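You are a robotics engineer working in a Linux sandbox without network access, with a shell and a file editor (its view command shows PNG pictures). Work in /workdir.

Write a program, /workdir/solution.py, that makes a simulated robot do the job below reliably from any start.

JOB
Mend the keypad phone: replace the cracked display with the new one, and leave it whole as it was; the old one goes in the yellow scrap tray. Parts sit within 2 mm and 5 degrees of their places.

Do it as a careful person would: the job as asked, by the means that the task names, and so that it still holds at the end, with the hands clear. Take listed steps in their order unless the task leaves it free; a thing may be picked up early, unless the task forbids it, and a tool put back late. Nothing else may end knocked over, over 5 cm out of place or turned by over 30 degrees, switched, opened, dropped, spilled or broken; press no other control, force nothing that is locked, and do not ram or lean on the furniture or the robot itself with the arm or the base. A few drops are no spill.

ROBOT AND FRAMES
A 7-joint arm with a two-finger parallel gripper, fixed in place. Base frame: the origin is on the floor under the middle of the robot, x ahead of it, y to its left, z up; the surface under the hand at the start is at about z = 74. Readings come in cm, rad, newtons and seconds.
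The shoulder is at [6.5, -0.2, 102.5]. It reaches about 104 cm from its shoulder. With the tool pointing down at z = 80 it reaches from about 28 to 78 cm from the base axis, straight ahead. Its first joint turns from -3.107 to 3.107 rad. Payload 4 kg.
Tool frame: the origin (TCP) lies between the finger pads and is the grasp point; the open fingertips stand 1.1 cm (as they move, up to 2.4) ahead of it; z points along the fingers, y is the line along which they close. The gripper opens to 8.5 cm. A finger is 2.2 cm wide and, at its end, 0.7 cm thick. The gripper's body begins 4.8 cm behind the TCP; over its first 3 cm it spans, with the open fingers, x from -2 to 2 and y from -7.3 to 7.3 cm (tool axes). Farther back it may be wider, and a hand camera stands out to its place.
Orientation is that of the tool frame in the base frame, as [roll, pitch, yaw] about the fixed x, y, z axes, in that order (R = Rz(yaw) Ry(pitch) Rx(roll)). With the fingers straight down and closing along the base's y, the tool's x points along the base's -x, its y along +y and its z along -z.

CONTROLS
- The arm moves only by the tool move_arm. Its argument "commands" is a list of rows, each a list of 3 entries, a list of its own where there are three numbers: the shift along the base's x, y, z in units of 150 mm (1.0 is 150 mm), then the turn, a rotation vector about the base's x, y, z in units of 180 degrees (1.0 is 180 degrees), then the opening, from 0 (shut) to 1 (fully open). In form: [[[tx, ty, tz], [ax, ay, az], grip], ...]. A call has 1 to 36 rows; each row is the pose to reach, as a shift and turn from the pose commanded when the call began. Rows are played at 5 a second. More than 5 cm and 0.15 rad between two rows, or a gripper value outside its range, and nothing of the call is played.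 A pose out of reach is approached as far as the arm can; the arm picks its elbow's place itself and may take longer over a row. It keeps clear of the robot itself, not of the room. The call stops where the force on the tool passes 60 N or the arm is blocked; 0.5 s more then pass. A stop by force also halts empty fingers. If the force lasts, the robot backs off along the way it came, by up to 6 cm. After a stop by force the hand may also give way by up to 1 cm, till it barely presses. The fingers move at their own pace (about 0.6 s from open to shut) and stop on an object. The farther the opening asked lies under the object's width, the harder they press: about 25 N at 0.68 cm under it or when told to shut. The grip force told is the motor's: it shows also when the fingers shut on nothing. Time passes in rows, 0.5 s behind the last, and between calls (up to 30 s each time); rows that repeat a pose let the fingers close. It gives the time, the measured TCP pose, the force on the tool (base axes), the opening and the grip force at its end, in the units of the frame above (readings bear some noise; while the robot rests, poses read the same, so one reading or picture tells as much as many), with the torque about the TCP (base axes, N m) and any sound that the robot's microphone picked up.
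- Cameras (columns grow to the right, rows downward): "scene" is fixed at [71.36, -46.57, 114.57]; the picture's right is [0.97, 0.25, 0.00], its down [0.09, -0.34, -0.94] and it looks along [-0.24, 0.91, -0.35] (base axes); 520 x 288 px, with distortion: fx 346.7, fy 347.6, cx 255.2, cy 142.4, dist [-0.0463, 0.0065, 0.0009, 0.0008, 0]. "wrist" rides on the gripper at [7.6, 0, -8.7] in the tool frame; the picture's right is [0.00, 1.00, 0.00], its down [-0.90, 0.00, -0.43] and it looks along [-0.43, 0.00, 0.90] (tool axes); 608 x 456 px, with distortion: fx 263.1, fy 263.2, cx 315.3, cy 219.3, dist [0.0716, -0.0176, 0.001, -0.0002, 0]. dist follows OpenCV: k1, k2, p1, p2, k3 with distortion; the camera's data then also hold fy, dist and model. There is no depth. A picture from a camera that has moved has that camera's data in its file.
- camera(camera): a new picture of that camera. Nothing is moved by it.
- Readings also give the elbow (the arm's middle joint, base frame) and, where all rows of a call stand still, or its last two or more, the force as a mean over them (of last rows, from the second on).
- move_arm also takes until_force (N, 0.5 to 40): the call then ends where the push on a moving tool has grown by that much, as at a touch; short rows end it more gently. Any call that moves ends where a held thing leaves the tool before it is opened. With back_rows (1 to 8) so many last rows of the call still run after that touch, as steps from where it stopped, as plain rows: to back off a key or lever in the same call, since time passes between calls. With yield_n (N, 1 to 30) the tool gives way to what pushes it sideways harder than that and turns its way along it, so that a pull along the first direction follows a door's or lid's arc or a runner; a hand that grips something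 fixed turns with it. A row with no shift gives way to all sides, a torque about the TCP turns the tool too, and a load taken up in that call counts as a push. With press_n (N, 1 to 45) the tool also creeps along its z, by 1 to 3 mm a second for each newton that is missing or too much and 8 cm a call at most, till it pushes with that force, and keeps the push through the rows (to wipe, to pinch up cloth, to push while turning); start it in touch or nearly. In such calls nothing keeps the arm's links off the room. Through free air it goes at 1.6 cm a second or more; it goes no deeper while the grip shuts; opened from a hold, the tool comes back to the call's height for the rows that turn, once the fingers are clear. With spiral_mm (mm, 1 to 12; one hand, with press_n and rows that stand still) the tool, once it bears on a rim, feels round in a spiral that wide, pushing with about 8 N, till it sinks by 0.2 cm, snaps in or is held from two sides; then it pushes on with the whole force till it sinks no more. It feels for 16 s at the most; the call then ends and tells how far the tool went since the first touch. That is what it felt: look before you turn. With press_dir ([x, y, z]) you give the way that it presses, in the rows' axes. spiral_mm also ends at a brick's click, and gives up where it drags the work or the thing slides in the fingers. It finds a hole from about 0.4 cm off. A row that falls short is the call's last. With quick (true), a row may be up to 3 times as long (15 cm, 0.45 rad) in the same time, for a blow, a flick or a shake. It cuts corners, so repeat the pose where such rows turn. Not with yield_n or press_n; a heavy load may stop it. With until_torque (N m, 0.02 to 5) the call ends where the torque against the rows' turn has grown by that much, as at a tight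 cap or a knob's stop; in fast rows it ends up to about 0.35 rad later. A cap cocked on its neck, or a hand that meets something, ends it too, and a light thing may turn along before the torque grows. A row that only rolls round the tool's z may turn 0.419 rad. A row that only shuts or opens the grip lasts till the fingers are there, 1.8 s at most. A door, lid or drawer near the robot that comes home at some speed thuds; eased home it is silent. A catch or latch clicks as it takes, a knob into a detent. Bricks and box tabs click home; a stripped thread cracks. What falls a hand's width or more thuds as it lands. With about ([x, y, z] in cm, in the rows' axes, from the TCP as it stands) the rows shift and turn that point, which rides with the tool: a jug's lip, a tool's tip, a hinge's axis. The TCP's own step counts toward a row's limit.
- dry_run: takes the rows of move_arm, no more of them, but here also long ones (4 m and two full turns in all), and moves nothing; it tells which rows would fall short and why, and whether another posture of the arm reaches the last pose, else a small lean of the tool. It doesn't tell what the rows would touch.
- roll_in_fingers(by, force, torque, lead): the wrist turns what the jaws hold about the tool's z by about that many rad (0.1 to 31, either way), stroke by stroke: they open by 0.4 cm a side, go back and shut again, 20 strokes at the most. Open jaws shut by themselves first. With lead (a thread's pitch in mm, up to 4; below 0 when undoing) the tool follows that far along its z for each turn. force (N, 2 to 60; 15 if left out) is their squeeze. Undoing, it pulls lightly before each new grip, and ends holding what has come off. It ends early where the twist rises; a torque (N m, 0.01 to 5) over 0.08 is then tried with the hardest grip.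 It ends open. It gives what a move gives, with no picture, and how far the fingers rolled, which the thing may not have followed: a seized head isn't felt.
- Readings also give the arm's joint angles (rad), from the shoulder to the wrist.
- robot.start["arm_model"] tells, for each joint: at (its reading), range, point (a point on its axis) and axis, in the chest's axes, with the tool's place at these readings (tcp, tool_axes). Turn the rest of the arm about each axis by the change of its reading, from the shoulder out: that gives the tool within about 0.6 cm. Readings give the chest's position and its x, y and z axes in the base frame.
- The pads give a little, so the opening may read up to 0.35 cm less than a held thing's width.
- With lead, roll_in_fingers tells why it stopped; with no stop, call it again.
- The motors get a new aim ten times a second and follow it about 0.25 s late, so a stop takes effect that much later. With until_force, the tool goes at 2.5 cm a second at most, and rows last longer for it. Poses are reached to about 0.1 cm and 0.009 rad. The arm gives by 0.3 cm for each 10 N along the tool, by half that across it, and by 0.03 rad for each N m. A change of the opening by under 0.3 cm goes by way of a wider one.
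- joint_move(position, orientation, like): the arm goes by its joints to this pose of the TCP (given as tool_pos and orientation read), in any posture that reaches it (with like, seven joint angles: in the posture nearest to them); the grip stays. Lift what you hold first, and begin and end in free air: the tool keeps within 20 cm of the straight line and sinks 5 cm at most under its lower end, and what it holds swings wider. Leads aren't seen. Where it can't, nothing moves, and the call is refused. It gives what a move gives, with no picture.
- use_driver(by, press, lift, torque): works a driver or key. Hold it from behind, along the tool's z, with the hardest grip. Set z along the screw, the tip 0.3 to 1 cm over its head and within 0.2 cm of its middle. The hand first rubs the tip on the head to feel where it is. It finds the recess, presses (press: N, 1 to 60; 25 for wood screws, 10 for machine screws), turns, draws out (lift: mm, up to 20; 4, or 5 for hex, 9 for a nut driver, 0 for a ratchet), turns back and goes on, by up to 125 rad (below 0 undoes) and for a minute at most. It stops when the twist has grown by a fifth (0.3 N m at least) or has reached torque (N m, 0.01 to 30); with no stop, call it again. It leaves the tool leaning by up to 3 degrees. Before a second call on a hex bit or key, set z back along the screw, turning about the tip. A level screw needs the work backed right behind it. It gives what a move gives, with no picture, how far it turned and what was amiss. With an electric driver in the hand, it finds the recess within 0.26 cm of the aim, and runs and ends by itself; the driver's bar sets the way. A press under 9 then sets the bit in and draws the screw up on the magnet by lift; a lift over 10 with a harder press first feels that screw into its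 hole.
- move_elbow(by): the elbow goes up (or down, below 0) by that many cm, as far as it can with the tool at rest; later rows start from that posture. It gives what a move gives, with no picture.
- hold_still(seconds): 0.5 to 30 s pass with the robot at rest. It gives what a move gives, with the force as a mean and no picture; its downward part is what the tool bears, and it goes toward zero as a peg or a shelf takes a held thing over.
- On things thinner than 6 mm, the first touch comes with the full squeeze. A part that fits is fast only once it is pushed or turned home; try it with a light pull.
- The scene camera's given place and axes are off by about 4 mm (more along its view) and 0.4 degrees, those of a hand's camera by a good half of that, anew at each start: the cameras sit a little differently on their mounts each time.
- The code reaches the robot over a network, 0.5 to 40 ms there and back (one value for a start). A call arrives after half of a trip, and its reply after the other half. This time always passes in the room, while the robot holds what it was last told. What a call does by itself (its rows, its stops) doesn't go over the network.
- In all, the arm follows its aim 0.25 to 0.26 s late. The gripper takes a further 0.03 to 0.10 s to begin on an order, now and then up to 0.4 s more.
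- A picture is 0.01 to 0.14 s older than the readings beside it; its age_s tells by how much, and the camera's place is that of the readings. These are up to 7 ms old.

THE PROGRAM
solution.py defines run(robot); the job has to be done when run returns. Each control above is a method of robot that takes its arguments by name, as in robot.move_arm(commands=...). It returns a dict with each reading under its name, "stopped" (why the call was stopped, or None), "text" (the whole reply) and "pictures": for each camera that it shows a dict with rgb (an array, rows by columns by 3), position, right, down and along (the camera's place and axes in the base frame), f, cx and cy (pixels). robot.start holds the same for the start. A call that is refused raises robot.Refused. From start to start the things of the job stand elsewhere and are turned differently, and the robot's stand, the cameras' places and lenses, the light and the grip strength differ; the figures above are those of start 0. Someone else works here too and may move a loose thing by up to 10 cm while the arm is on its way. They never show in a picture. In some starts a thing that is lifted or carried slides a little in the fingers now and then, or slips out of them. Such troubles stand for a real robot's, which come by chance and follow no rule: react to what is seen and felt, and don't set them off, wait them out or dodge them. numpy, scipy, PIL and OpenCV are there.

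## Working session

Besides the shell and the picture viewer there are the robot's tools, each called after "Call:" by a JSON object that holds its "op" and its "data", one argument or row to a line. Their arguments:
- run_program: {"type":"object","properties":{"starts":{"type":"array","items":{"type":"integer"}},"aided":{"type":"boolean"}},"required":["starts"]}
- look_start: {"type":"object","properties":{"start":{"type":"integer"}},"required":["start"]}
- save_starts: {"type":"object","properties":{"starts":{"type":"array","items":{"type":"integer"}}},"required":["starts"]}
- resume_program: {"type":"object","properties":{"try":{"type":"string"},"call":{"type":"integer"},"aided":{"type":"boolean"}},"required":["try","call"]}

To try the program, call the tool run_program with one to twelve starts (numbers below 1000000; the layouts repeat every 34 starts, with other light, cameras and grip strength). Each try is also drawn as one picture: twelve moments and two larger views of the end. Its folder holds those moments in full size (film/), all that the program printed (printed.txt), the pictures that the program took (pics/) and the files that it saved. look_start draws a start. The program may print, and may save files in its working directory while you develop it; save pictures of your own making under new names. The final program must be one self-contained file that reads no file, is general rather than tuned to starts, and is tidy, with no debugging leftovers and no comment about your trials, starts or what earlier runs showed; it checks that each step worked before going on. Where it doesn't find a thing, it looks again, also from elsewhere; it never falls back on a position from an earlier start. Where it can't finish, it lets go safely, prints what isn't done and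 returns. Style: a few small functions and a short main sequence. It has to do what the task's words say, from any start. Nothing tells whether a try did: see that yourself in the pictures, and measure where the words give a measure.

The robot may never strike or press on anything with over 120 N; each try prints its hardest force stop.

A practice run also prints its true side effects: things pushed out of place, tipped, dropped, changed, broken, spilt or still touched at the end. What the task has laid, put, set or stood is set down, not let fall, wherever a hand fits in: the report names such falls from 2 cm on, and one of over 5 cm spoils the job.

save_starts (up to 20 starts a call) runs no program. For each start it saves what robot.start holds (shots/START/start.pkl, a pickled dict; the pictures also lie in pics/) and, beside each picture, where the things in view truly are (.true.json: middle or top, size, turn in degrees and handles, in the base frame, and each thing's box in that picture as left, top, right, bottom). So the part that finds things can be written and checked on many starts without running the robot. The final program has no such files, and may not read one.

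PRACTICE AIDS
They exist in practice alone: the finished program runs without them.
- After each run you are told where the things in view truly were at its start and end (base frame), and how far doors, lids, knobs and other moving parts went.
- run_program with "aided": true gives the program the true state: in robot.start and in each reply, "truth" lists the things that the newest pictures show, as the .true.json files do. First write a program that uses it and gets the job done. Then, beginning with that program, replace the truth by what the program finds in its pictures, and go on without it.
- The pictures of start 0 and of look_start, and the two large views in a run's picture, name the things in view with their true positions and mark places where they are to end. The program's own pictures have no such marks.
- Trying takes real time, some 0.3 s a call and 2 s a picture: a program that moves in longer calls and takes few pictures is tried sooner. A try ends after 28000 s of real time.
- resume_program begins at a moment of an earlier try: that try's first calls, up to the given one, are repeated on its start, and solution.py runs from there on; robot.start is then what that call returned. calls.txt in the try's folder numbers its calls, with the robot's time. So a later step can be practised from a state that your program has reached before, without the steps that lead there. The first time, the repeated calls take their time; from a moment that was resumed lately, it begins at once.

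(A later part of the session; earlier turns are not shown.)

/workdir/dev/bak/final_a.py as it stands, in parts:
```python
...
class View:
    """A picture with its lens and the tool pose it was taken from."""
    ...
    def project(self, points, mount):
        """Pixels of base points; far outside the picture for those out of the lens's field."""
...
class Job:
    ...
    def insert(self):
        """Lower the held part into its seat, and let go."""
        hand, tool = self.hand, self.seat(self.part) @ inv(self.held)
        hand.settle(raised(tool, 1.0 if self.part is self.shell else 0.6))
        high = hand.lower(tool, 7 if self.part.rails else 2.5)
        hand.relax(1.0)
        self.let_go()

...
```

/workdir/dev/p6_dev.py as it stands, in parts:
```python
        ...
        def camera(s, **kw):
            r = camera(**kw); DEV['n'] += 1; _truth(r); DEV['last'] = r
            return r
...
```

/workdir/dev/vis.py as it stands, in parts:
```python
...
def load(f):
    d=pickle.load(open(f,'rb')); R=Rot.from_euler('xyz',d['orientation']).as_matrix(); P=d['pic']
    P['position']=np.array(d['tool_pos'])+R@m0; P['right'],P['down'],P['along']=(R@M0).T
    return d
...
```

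View /workdir/dev/sheet.png

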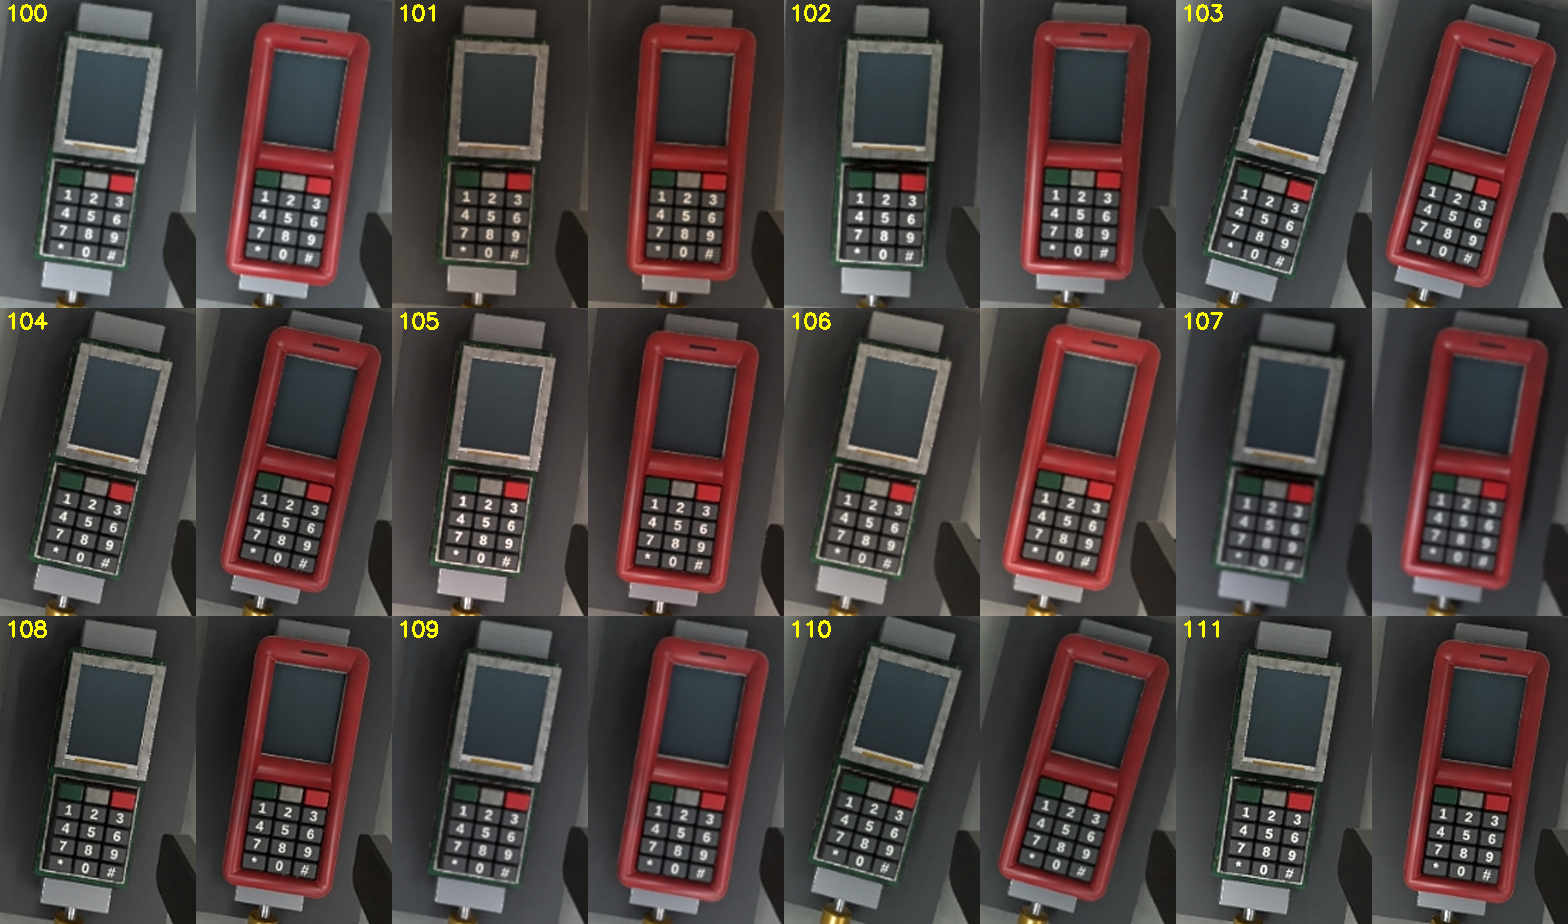

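Call:
{"op": "run_program", "data": {
  "starts": [112,113,114,115,116,117,118,119,120,121,122,123]
}}

```text
start 112: the program ran to its end; ended at 430 s after 358 calls; force stops 0; side effects: none; picture: runs/026_start112/film.png
truly, at the start (base frame, cm): new display middle [20.8, 51.6, 75.5], turned -42.0 degrees; phone keypad middle [38.3, 44.0, 78.1], turned -45.0 degrees; display retainer middle [42.0, 47.7, 77.9], turned -45.0 degrees; red front shell middle [40.3, 46.0, 77.9], turned -45.0 degrees; cracked display middle [42.0, 47.7, 78.0], turned -45.0 degrees; scrap top [67.9, 18.4, 74.4], turned -45.0 degrees; yellow scrap tray middle [67.9, 18.4, 75.2], turned -45.0 degrees; clamped keypad phone middle [40.2, 45.9, 76.0], turned -45.0 degrees; repair leaflet middle [64.3, 56.2, 87.3], turned -41.0 degrees
truly, at the end (base frame, cm): new display middle [42.0, 47.7, 78.0], turned -45.0 degrees; phone keypad middle [38.3, 44.0, 78.1], turned -45.0 degrees; red front shell middle [40.3, 46.0, 77.9], turned -45.0 degrees; cracked display middle [67.9, 18.2, 74.6], turned -45.0 degrees; scrap top [67.9, 18.4, 74.4], turned -45.0 degrees; clamped keypad phone middle [40.2, 45.9, 76.0], turned -45.0 degrees; display rest middle [20.8, 51.6, 74.6], turned -42.0 degrees; repair leaflet middle [64.3, 56.2, 87.3], turned -41.0 degrees; purple test plug middle [15.5, 59.9, 74.5], turned 45.0 degrees; blue test plug middle [12.5, 57.9, 74.6], turned 45.0 degrees; yellow test plug middle [10.4, 55.1, 74.6], turned 45.0 degrees; test speaker middle [17.0, 72.8, 78.5], turned -45.0 degrees; yellow scrap tray middle [67.9, 18.4, 75.2], turned -45.0 degrees
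The phone is mended.

start 113: the program ran to its end; ended at 409 s after 345 calls; force stops 0; side effects: none; picture: runs/026_start113/film.png
truly, at the start (base frame, cm): new display middle [37.2, 60.6, 75.5], turned -37.0 degrees; phone keypad middle [41.9, 47.5, 78.1], turned -45.0 degrees; red front shell middle [43.8, 49.5, 77.9], turned -45.0 degrees; cracked display middle [45.5, 51.2, 78.0], turned -45.0 degrees; scrap top [71.4, 21.9, 74.4], turned -45.0 degrees; yellow scrap tray middle [71.4, 21.9, 75.2], turned -45.0 degrees
truly, at the end (base frame, cm): new display middle [45.5, 51.2, 78.0], turned -45.0 degrees; phone keypad middle [41.9, 47.5, 78.1], turned -45.0 degrees; display retainer middle [45.5, 51.2, 77.9], turned -45.0 degrees; red front shell middle [43.8, 49.5, 77.9], turned -45.0 degrees; cracked display middle [71.4, 21.9, 74.6], turned -45.0 degrees; scrap top [71.4, 21.9, 74.4], turned -45.0 degrees; clamped keypad phone middle [43.8, 49.4, 76.0], turned -45.0 degrees; display rest middle [37.2, 60.6, 74.6], turned -37.0 degrees; repair leaflet middle [67.8, 60.0, 87.3], turned -49.0 degrees; purple test plug middle [19.0, 63.4, 74.5], turned 45.0 degrees; blue test plug middle [16.0, 61.5, 74.6], turned 45.0 degrees; yellow test plug middle [13.9, 58.6, 74.6], turned 45.0 degrees; test speaker middle [20.5, 76.4, 78.5], turned -45.0 degrees; stock carton of wick middle [55.8, 86.3, 78.2], turned -47.0 degrees; yellow scrap tray middle [71.4, 21.9, 75.2], turned -45.0 degrees; stock carton of fuses middle [51.1, 91.0, 77.3], turned -41.0 degrees
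The phone is mended.

start 114: the program ran to its end; ended at 416 s after 353 calls; force stops 0; side effects: none; picture: runs/026_start114/film.png
truly, at the start (base frame, cm): new display middle [36.0, 70.3, 75.5], turned -26.0 degrees; phone keypad middle [41.9, 54.6, 78.1], turned -45.0 degrees; red front shell middle [43.8, 56.6, 77.9], turned -45.0 degrees; cracked display middle [45.5, 58.3, 78.0], turned -45.0 degrees; scrap top [71.4, 29.0, 74.4], turned -45.0 degrees; clamped keypad phone middle [43.8, 56.5, 76.0], turned -45.0 degrees; yellow test plug middle [13.9, 65.7, 74.6], turned 45.0 degrees
truly, at the end (base frame, cm): new display middle [45.5, 58.2, 78.0], turned -45.0 degrees; phone keypad middle [41.9, 54.6, 78.1], turned -45.0 degrees; red front shell middle [43.8, 56.6, 77.9], turned -45.0 degrees; cracked display middle [71.3, 29.0, 74.6], turned -45.0 degrees; scrap top [71.4, 29.0, 74.4], turned -45.0 degrees; clamped keypad phone middle [43.8, 56.5, 76.0], turned -45.0 degrees; display rest middle [36.0, 70.3, 74.6], turned -26.0 degrees; repair leaflet middle [71.1, 63.8, 87.3], turned -47.0 degrees; purple test plug middle [19.0, 70.5, 74.5], turned 45.0 degrees; blue test plug middle [16.1, 68.5, 74.6], turned 45.0 degrees; yellow test plug middle [13.9, 65.7, 74.6], turned 45.0 degrees; test speaker middle [20.5, 83.4, 78.5], turned -45.0 degrees; stock carton of wick middle [55.8, 93.4, 78.2], turned -47.0 degrees; yellow scrap tray middle [71.4, 29.0, 75.2], turned -45.0 degrees; stock carton of fuses middle [51.1, 98.1, 77.3], turned -41.0 degrees
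The phone is mended.

start 115: the program ran to its end; ended at 418 s after 347 calls; force stops 0; side effects: none; picture: runs/026_start115/film.png
truly, at the start (base frame, cm): new display middle [21.0, 54.6, 75.5], turned -10.0 degrees; phone keypad middle [31.2, 44.0, 78.1], turned -45.0 degrees; display retainer middle [34.9, 47.7, 77.9], turned -45.0 degrees; red front shell middle [33.2, 46.0, 77.9], turned -45.0 degrees; cracked display middle [34.9, 47.7, 78.0], turned -45.0 degrees; scrap top [60.8, 18.4, 74.4], turned -45.0 degrees; yellow scrap tray middle [60.8, 18.4, 75.2], turned -45.0 degrees; clamped keypad phone middle [33.2, 45.9, 76.0], turned -45.0 degrees; repair leaflet middle [60.1, 50.4, 87.3], turned -48.0 degrees
truly, at the end (base frame, cm): new display middle [34.9, 47.6, 78.0], turned -45.0 degrees; phone keypad middle [31.2, 44.0, 78.1], turned -45.0 degrees; red front shell middle [33.2, 46.0, 77.9], turned -45.0 degrees; cracked display middle [60.9, 18.3, 74.6], turned -45.0 degrees; scrap top [60.8, 18.4, 74.4], turned -45.0 degrees; clamped keypad phone middle [33.2, 45.9, 76.0], turned -45.0 degrees; display rest middle [21.0, 54.6, 74.6], turned -10.0 degrees; repair leaflet middle [60.1, 50.4, 87.3], turned -48.0 degrees; purple test plug middle [8.4, 59.9, 74.5], turned 45.0 degrees; blue test plug middle [5.4, 57.9, 74.6], turned 45.0 degrees; yellow test plug middle [3.3, 55.1, 74.6], turned 45.0 degrees; test speaker middle [9.9, 72.8, 78.5], turned -45.0 degrees; yellow scrap tray middle [60.8, 18.4, 75.2], turned -45.0 degrees; stock carton of fuses middle [40.5, 87.5, 77.3], turned -41.0 degrees
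The phone is mended.

start 116: the program ran to its end; ended at 485 s after 394 calls; force stops 0; side effects: none; picture: runs/026_start116/film.png
truly, at the start (base frame, cm): new display middle [30.5, 56.2, 75.5], turned -44.0 degrees; phone keypad middle [38.3, 44.0, 78.1], turned -45.0 degrees; red front shell middle [40.3, 46.0, 77.9], turned -45.0 degrees; cracked display middle [42.0, 47.7, 78.0], turned -45.0 degrees; scrap top [67.9, 18.4, 74.4], turned -45.0 degrees; yellow test plug middle [10.4, 55.1, 74.6], turned 45.0 degrees; blue test plug middle [12.5, 57.9, 74.6], turned 45.0 degrees; purple test plug middle [15.5, 59.9, 74.5], turned 45.0 degrees; test speaker middle [17.0, 72.8, 78.5], turned -45.0 degrees; display rest middle [30.5, 56.2, 74.6], turned -44.0 degrees
truly, at the end (base frame, cm): new display middle [42.0, 47.6, 78.0], turned -45.0 degrees; phone keypad middle [38.3, 44.0, 78.1], turned -45.0 degrees; display retainer middle [42.0, 47.7, 77.9], turned -45.0 degrees; red front shell middle [40.3, 46.0, 77.9], turned -45.0 degrees; cracked display middle [68.1, 18.3, 74.6], turned -45.0 degrees; scrap top [67.9, 18.4, 74.4], turned -45.0 degrees; clamped keypad phone middle [40.2, 45.9, 76.0], turned -45.0 degrees; display rest middle [30.5, 56.2, 74.6], turned -44.0 degrees; repair leaflet middle [72.1, 48.4, 87.3], turned -42.0 degrees; purple test plug middle [15.5, 59.9, 74.5], turned 45.0 degrees; blue test plug middle [12.5, 57.9, 74.6], turned 45.0 degrees; yellow test plug middle [10.4, 55.1, 74.6], turned 45.0 degrees; test speaker middle [17.0, 72.8, 78.5], turned -45.0 degrees; stock carton of wick middle [52.2, 82.8, 78.2], turned -47.0 degrees; yellow scrap tray middle [67.9, 18.4, 75.2], turned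 -45.0 degrees; stock carton of fuses middle [47.6, 87.5, 77.3], turned -41.0 degrees
Mishap: the hand was stopped in row 4: the held thing left the tool
Mishap: the hand was stopped in row 5: the held thing left the tool
The phone is mended.

start 117: the program ran to its end; ended at 397 s after 335 calls; force stops 0; side effects: none; picture: runs/026_start117/film.png
truly, at the start (base frame, cm): new display middle [20.6, 63.9, 75.5], turned -68.0 degrees; phone keypad middle [27.7, 47.5, 78.1], turned -45.0 degrees; display retainer middle [31.4, 51.2, 77.9], turned -45.0 degrees; red front shell middle [29.7, 49.5, 77.9], turned -45.0 degrees; cracked display middle [31.4, 51.2, 78.0], turned -45.0 degrees; scrap top [57.3, 21.9, 74.4], turned -45.0 degrees; clamped keypad phone middle [29.6, 49.4, 76.0], turned -45.0 degrees; display rest middle [20.6, 63.9, 74.6], turned -68.0 degrees; yellow scrap tray middle [57.3, 21.9, 75.2], turned -45.0 degrees; repair leaflet middle [62.8, 50.5, 87.3], turned -42.0 degrees; purple test plug middle [4.9, 63.4, 74.5], turned 45.0 degrees
truly, at the end (base frame, cm): new display middle [31.4, 51.2, 78.0], turned -45.0 degrees; phone keypad middle [27.7, 47.5, 78.1], turned -45.0 degrees; red front shell middle [29.7, 49.5, 77.9], turned -45.0 degrees; cracked display middle [57.3, 21.8, 74.6], turned -45.0 degrees; scrap top [57.3, 21.9, 74.4], turned -45.0 degrees; clamped keypad phone middle [29.6, 49.4, 76.0], turned -45.0 degrees; display rest middle [20.6, 63.9, 74.6], turned -68.0 degrees; purple test plug middle [4.9, 63.4, 74.5], turned 45.0 degrees; repair leaflet middle [62.8, 50.5, 87.3], turned -42.0 degrees; blue test plug middle [1.9, 61.4, 74.6], turned 45.0 degrees; yellow test plug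 middle [-0.2, 58.6, 74.6], turned 45.0 degrees; test speaker middle [6.3, 76.4, 78.5], turned -45.0 degrees; stock carton of wick middle [41.6, 86.3, 78.2], turned -47.0 degrees; yellow scrap tray middle [57.3, 21.9, 75.2], turned -45.0 degrees; stock carton of fuses middle [37.0, 91.0, 77.3], turned -41.0 degrees
The phone is mended.

start 118: the program ran to its end; ended at 405 s after 342 calls; force stops 0; side effects: none; picture: runs/026_start118/film.png
truly, at the start (base frame, cm): new display middle [21.7, 69.5, 75.5], turned -18.0 degrees; phone keypad middle [31.2, 58.1, 78.1], turned -45.0 degrees; display retainer middle [34.9, 61.8, 77.9], turned -45.0 degrees; red front shell middle [33.2, 60.1, 77.9], turned -45.0 degrees; cracked display middle [34.9, 61.8, 78.0], turned -45.0 degrees; scrap top [60.8, 32.5, 74.4], turned -45.0 degrees; yellow scrap tray middle [60.8, 32.5, 75.2], turned -45.0 degrees
truly, at the end (base frame, cm): new display middle [34.9, 61.8, 78.0], turned -45.0 degrees; phone keypad middle [31.2, 58.1, 78.1], turned -45.0 degrees; display retainer middle [34.9, 61.8, 77.9], turned -45.0 degrees; red front shell middle [33.2, 60.1, 77.9], turned -45.0 degrees; cracked display middle [60.9, 32.5, 74.6], turned -45.0 degrees; scrap top [60.8, 32.5, 74.4], turned -45.0 degrees; clamped keypad phone middle [33.2, 60.0, 76.0], turned -45.0 degrees; display rest middle [21.7, 69.5, 74.6], turned -18.0 degrees; repair leaflet middle [60.3, 65.7, 87.3], turned -36.0 degrees; purple test plug middle [8.4, 74.0, 74.5], turned 45.0 degrees; blue test plug middle [5.4, 72.1, 74.6], turned 45.0 degrees; yellow test plug middle [3.3, 69.2, 74.6], turned 45.0 degrees; test speaker middle [9.9, 87.0, 78.5], turned -45.0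 degrees; yellow scrap tray middle [60.8, 32.5, 75.2], turned -45.0 degrees
The phone is mended.

start 119: the program ran to its end; ended at 413 s after 342 calls; force stops 0; side effects: none; picture: runs/026_start119/film.png
truly, at the start (base frame, cm): new display middle [31.4, 64.2, 75.5], turned -9.0 degrees; phone keypad middle [38.3, 51.1, 78.1], turned -45.0 degrees; red front shell middle [40.3, 53.0, 77.9], turned -45.0 degrees; cracked display middle [42.0, 54.7, 78.0], turned -45.0 degrees; scrap top [67.9, 25.5, 74.4], turned -45.0 degrees; clamped keypad phone middle [40.2, 53.0, 76.0], turned -45.0 degrees; display rest middle [31.4, 64.2, 74.6], turned -9.0 degrees; yellow test plug middle [10.4, 62.2, 74.6], turned 45.0 degrees; blue test plug middle [12.5, 65.0, 74.6], turned 45.0 degrees; purple test plug middle [15.5, 67.0, 74.5], turned 45.0 degrees
truly, at the end (base frame, cm): new display middle [42.0, 54.7, 78.0], turned -45.0 degrees; phone keypad middle [38.3, 51.0, 78.1], turned -45.0 degrees; display retainer middle [42.0, 54.7, 77.9], turned -45.0 degrees; red front shell middle [40.3, 53.0, 77.9], turned -45.0 degrees; cracked display middle [68.1, 25.5, 74.6], turned -45.0 degrees; scrap top [67.9, 25.5, 74.4], turned -45.0 degrees; clamped keypad phone middle [40.2, 53.0, 76.0], turned -45.0 degrees; display rest middle [31.4, 64.2, 74.6], turned -9.0 degrees; repair leaflet middle [63.2, 63.6, 87.3], turned -48.0 degrees; purple test plug middle [15.5, 67.0, 74.5], turned 45.0 degrees; blue test plug middle [12.5, 65.0, 74.6], turned 45.0 degrees; yellow test plug middle [10.4, 62.2, 74.6], turned 45.0 degrees; test speaker middle [17.0, 79.9, 78.5], turned -45.0 degrees; stock carton of wick middle [52.3, 89.9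, 78.2], turned -47.0 degrees; yellow scrap tray middle [67.9, 25.5, 75.2], turned -45.0 degrees; stock carton of fuses middle [47.6, 94.5, 77.3], turned -41.0 degrees
The phone is mended.

start 120: the program ran to its end; ended at 650 s after 449 calls; force stops 0; side effects: none; picture: runs/026_start120/film.png
truly, at the start (base frame, cm): new display middle [38.0, 80.2, 75.5], turned -59.0 degrees; phone keypad middle [38.3, 58.1, 78.1], turned -45.0 degrees; red front shell middle [40.3, 60.1, 77.9], turned -45.0 degrees; cracked display middle [42.0, 61.8, 78.0], turned -45.0 degrees; scrap top [67.9, 32.5, 74.4], turned -45.0 degrees; clamped keypad phone middle [40.2, 60.0, 76.0], turned -45.0 degrees; yellow test plug middle [10.4, 69.2, 74.6], turned 45.0 degrees; blue test plug middle [12.5, 72.1, 74.6], turned 45.0 degrees; purple test plug middle [15.5, 74.0, 74.5], turned 45.0 degrees
truly, at the end (base frame, cm): new display middle [42.0, 61.8, 78.0], turned -45.0 degrees; phone keypad middle [38.3, 58.1, 78.1], turned -45.0 degrees; display retainer middle [45.0, 49.4, 74.3], turned -46.0 degrees; red front shell middle [49.0, 41.8, 74.6], turned -45.0 degrees; cracked display middle [67.8, 32.2, 74.6], turned -45.0 degrees; scrap top [67.9, 32.5, 74.4], turned -45.0 degrees; clamped keypad phone middle [40.2, 60.0, 76.0], turned -45.0 degrees; repair leaflet middle [68.0, 67.4, 87.3], turned -45.0 degrees; yellow scrap tray middle [67.9, 32.5, 75.2], turned -45.0 degrees; display rest middle [38.0, 80.2, 74.6], turned -59.0 degrees; purple test plug middle [15.5, 74.0, 74.5], turned 45.0 degrees; blue test plug middle [12.5, 72.1, 74.6], turned 45.0 degrees
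Mishap: the retainer has moved
Mishap: the hand was stopped in row 3: the held thing left the tool
Not done: clip on the retainer; clip on the front shell

start 121: the program ran to its end; ended at 424 s after 354 calls; force stops 0; side effects: none; picture: runs/026_start121/film.png
truly, at the start (base frame, cm): new display middle [17.6, 61.5, 75.5], turned -22.0 degrees; phone keypad middle [31.2, 51.1, 78.1], turned -45.0 degrees; red front shell middle [33.2, 53.0, 77.9], turned -45.0 degrees; cracked display middle [34.9, 54.7, 78.0], turned -45.0 degrees; scrap top [60.8, 25.5, 74.4], turned -45.0 degrees; clamped keypad phone middle [33.2, 53.0, 76.0], turned -45.0 degrees; display rest middle [17.6, 61.5, 74.6], turned -22.0 degrees
truly, at the end (base frame, cm): new display middle [34.9, 54.7, 78.0], turned -45.0 degrees; phone keypad middle [31.2, 51.1, 78.1], turned -45.0 degrees; display retainer middle [34.9, 54.7, 77.9], turned -45.0 degrees; red front shell middle [33.2, 53.0, 77.9], turned -45.0 degrees; cracked display middle [60.8, 25.7, 74.6], turned -46.0 degrees; scrap top [60.9, 25.5, 74.4], turned -45.0 degrees; clamped keypad phone middle [33.1, 53.0, 76.0], turned -45.0 degrees; display rest middle [17.6, 61.5, 74.6], turned -22.0 degrees; repair leaflet middle [60.0, 61.2, 87.3], turned -44.0 degrees; purple test plug middle [8.4, 67.0, 74.5], turned 45.0 degrees; blue test plug middle [5.4, 65.0, 74.6], turned 45.0 degrees; yellow test plug middle [3.3, 62.2, 74.6], turned 45.0 degrees; test speaker middle [9.9, 79.9, 78.5], turned -45.0 degrees; yellow scrap tray middle [60.9, 25.5, 75.2], turned -45.0 degrees
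The phone is mended.

start 122: the program ran to its end; ended at 657 s after 533 calls; force stops 0; side effects: none; picture: runs/026_start122/film.png
truly, at the start (base frame, cm): new display middle [17.7, 53.9, 75.5], turned -17.0 degrees; phone keypad middle [31.2, 44.0, 78.1], turned -45.0 degrees; display retainer middle [34.9, 47.7, 77.9], turned -45.0 degrees; red front shell middle [33.2, 46.0, 77.9], turned -45.0 degrees; cracked display middle [34.9, 47.7, 78.0], turned -45.0 degrees; scrap top [60.8, 18.4, 74.4], turned -45.0 degrees; clamped keypad phone middle [33.2, 45.9, 76.0], turned -45.0 degrees; display rest middle [17.7, 53.9, 74.6], turned -17.0 degrees; yellow test plug middle [3.3, 55.1, 74.6], turned 45.0 degrees; purple test plug middle [8.4, 59.9, 74.5], turned 45.0 degrees; blue test plug middle [5.4, 57.9, 74.6], turned 45.0 degrees; repair leaflet middle [56.1, 55.7, 87.3], turned -54.0 degrees; test speaker middle [9.9, 72.8, 78.5], turned -45.0 degrees
truly, at the end (base frame, cm): new display middle [33.2, 50.1, 78.0], turned -51.0 degrees; phone keypad middle [29.2, 46.8, 78.1], turned -50.0 degrees; red front shell middle [31.4, 48.6, 77.9], turned -50.0 degrees; cracked display middle [61.0, 18.3, 74.6], turned -45.0 degrees; clamped keypad phone middle [31.3, 48.5, 76.0], turned -50.0 degrees; display rest middle [17.7, 53.9, 74.6], turned -17.0 degrees; repair leaflet middle [56.1, 55.7, 87.3], turned -54.0 degrees; purple test plug middle [8.4, 59.9, 74.5], turned 45.0 degrees; blue test plug middle [5.4, 57.9, 74.6], turned 45.0 degrees; yellow test plug middle [3.3, 55.1, 74.6], turned 45.0 degrees; test speaker middle [9.9, 72.8, 78.5], turned -45.0 degrees; stock carton of wick middle [45.2, 82.8, 78.2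], turned -47.0 degrees; stock carton of fuses middle [40.5, 87.5, 77.3], turned -41.0 degrees; yellow scrap tray middle [60.8, 18.4, 75.2], turned -45.0 degrees
Mishap: the hand was stopped in row 4: the held thing left the tool
Mishap: the hand was stopped in row 7: the held thing left the tool
Mishap: the front shell has moved
The phone is mended.

start 123: the program ran to its end; ended at 429 s after 357 calls; force stops 0; side effects: none; picture: runs/026_start123/film.png
truly, at the start (base frame, cm): new display middle [19.8, 65.2, 75.5], turned -34.0 degrees; phone keypad middle [34.8, 61.7, 78.1], turned -45.0 degrees; display retainer middle [38.5, 65.3, 77.9], turned -45.0 degrees; red front shell middle [36.8, 63.6, 77.9], turned -45.0 degrees; cracked display middle [38.5, 65.3, 78.0], turned -45.0 degrees; scrap top [64.3, 36.1, 74.4], turned -45.0 degrees; yellow scrap tray middle [64.3, 36.1, 75.2], turned -45.0 degrees
truly, at the end (base frame, cm): new display middle [38.5, 65.3, 78.0], turned -45.0 degrees; phone keypad middle [34.8, 61.7, 78.1], turned -45.0 degrees; display retainer middle [38.5, 65.3, 77.9], turned -45.0 degrees; red front shell middle [36.8, 63.6, 77.9], turned -45.0 degrees; cracked display middle [64.3, 36.1, 74.6], turned -45.0 degrees; scrap top [64.4, 36.1, 74.4], turned -45.0 degrees; clamped keypad phone middle [36.7, 63.6, 76.0], turned -45.0 degrees; display rest middle [19.8, 65.2, 74.6], turned -34.0 degrees; repair leaflet middle [63.0, 67.4, 87.3], turned -49.0 degrees; purple test plug middle [12.0, 77.6, 74.5], turned 45.0 degrees; blue test plug middle [9.0, 75.6, 74.6], turned 45.0 degrees; yellow test plug middle [6.9, 72.8, 74.6], turned 45.0 degrees; test speaker middle [13.4, 90.5, 78.5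], turned -45.0 degrees; stock carton of wick middle [48.7, 100.5, 78.2], turned -47.0 degrees; yellow scrap tray middle [64.4, 36.1, 75.2], turned -45.0 degrees
The phone is mended.
```

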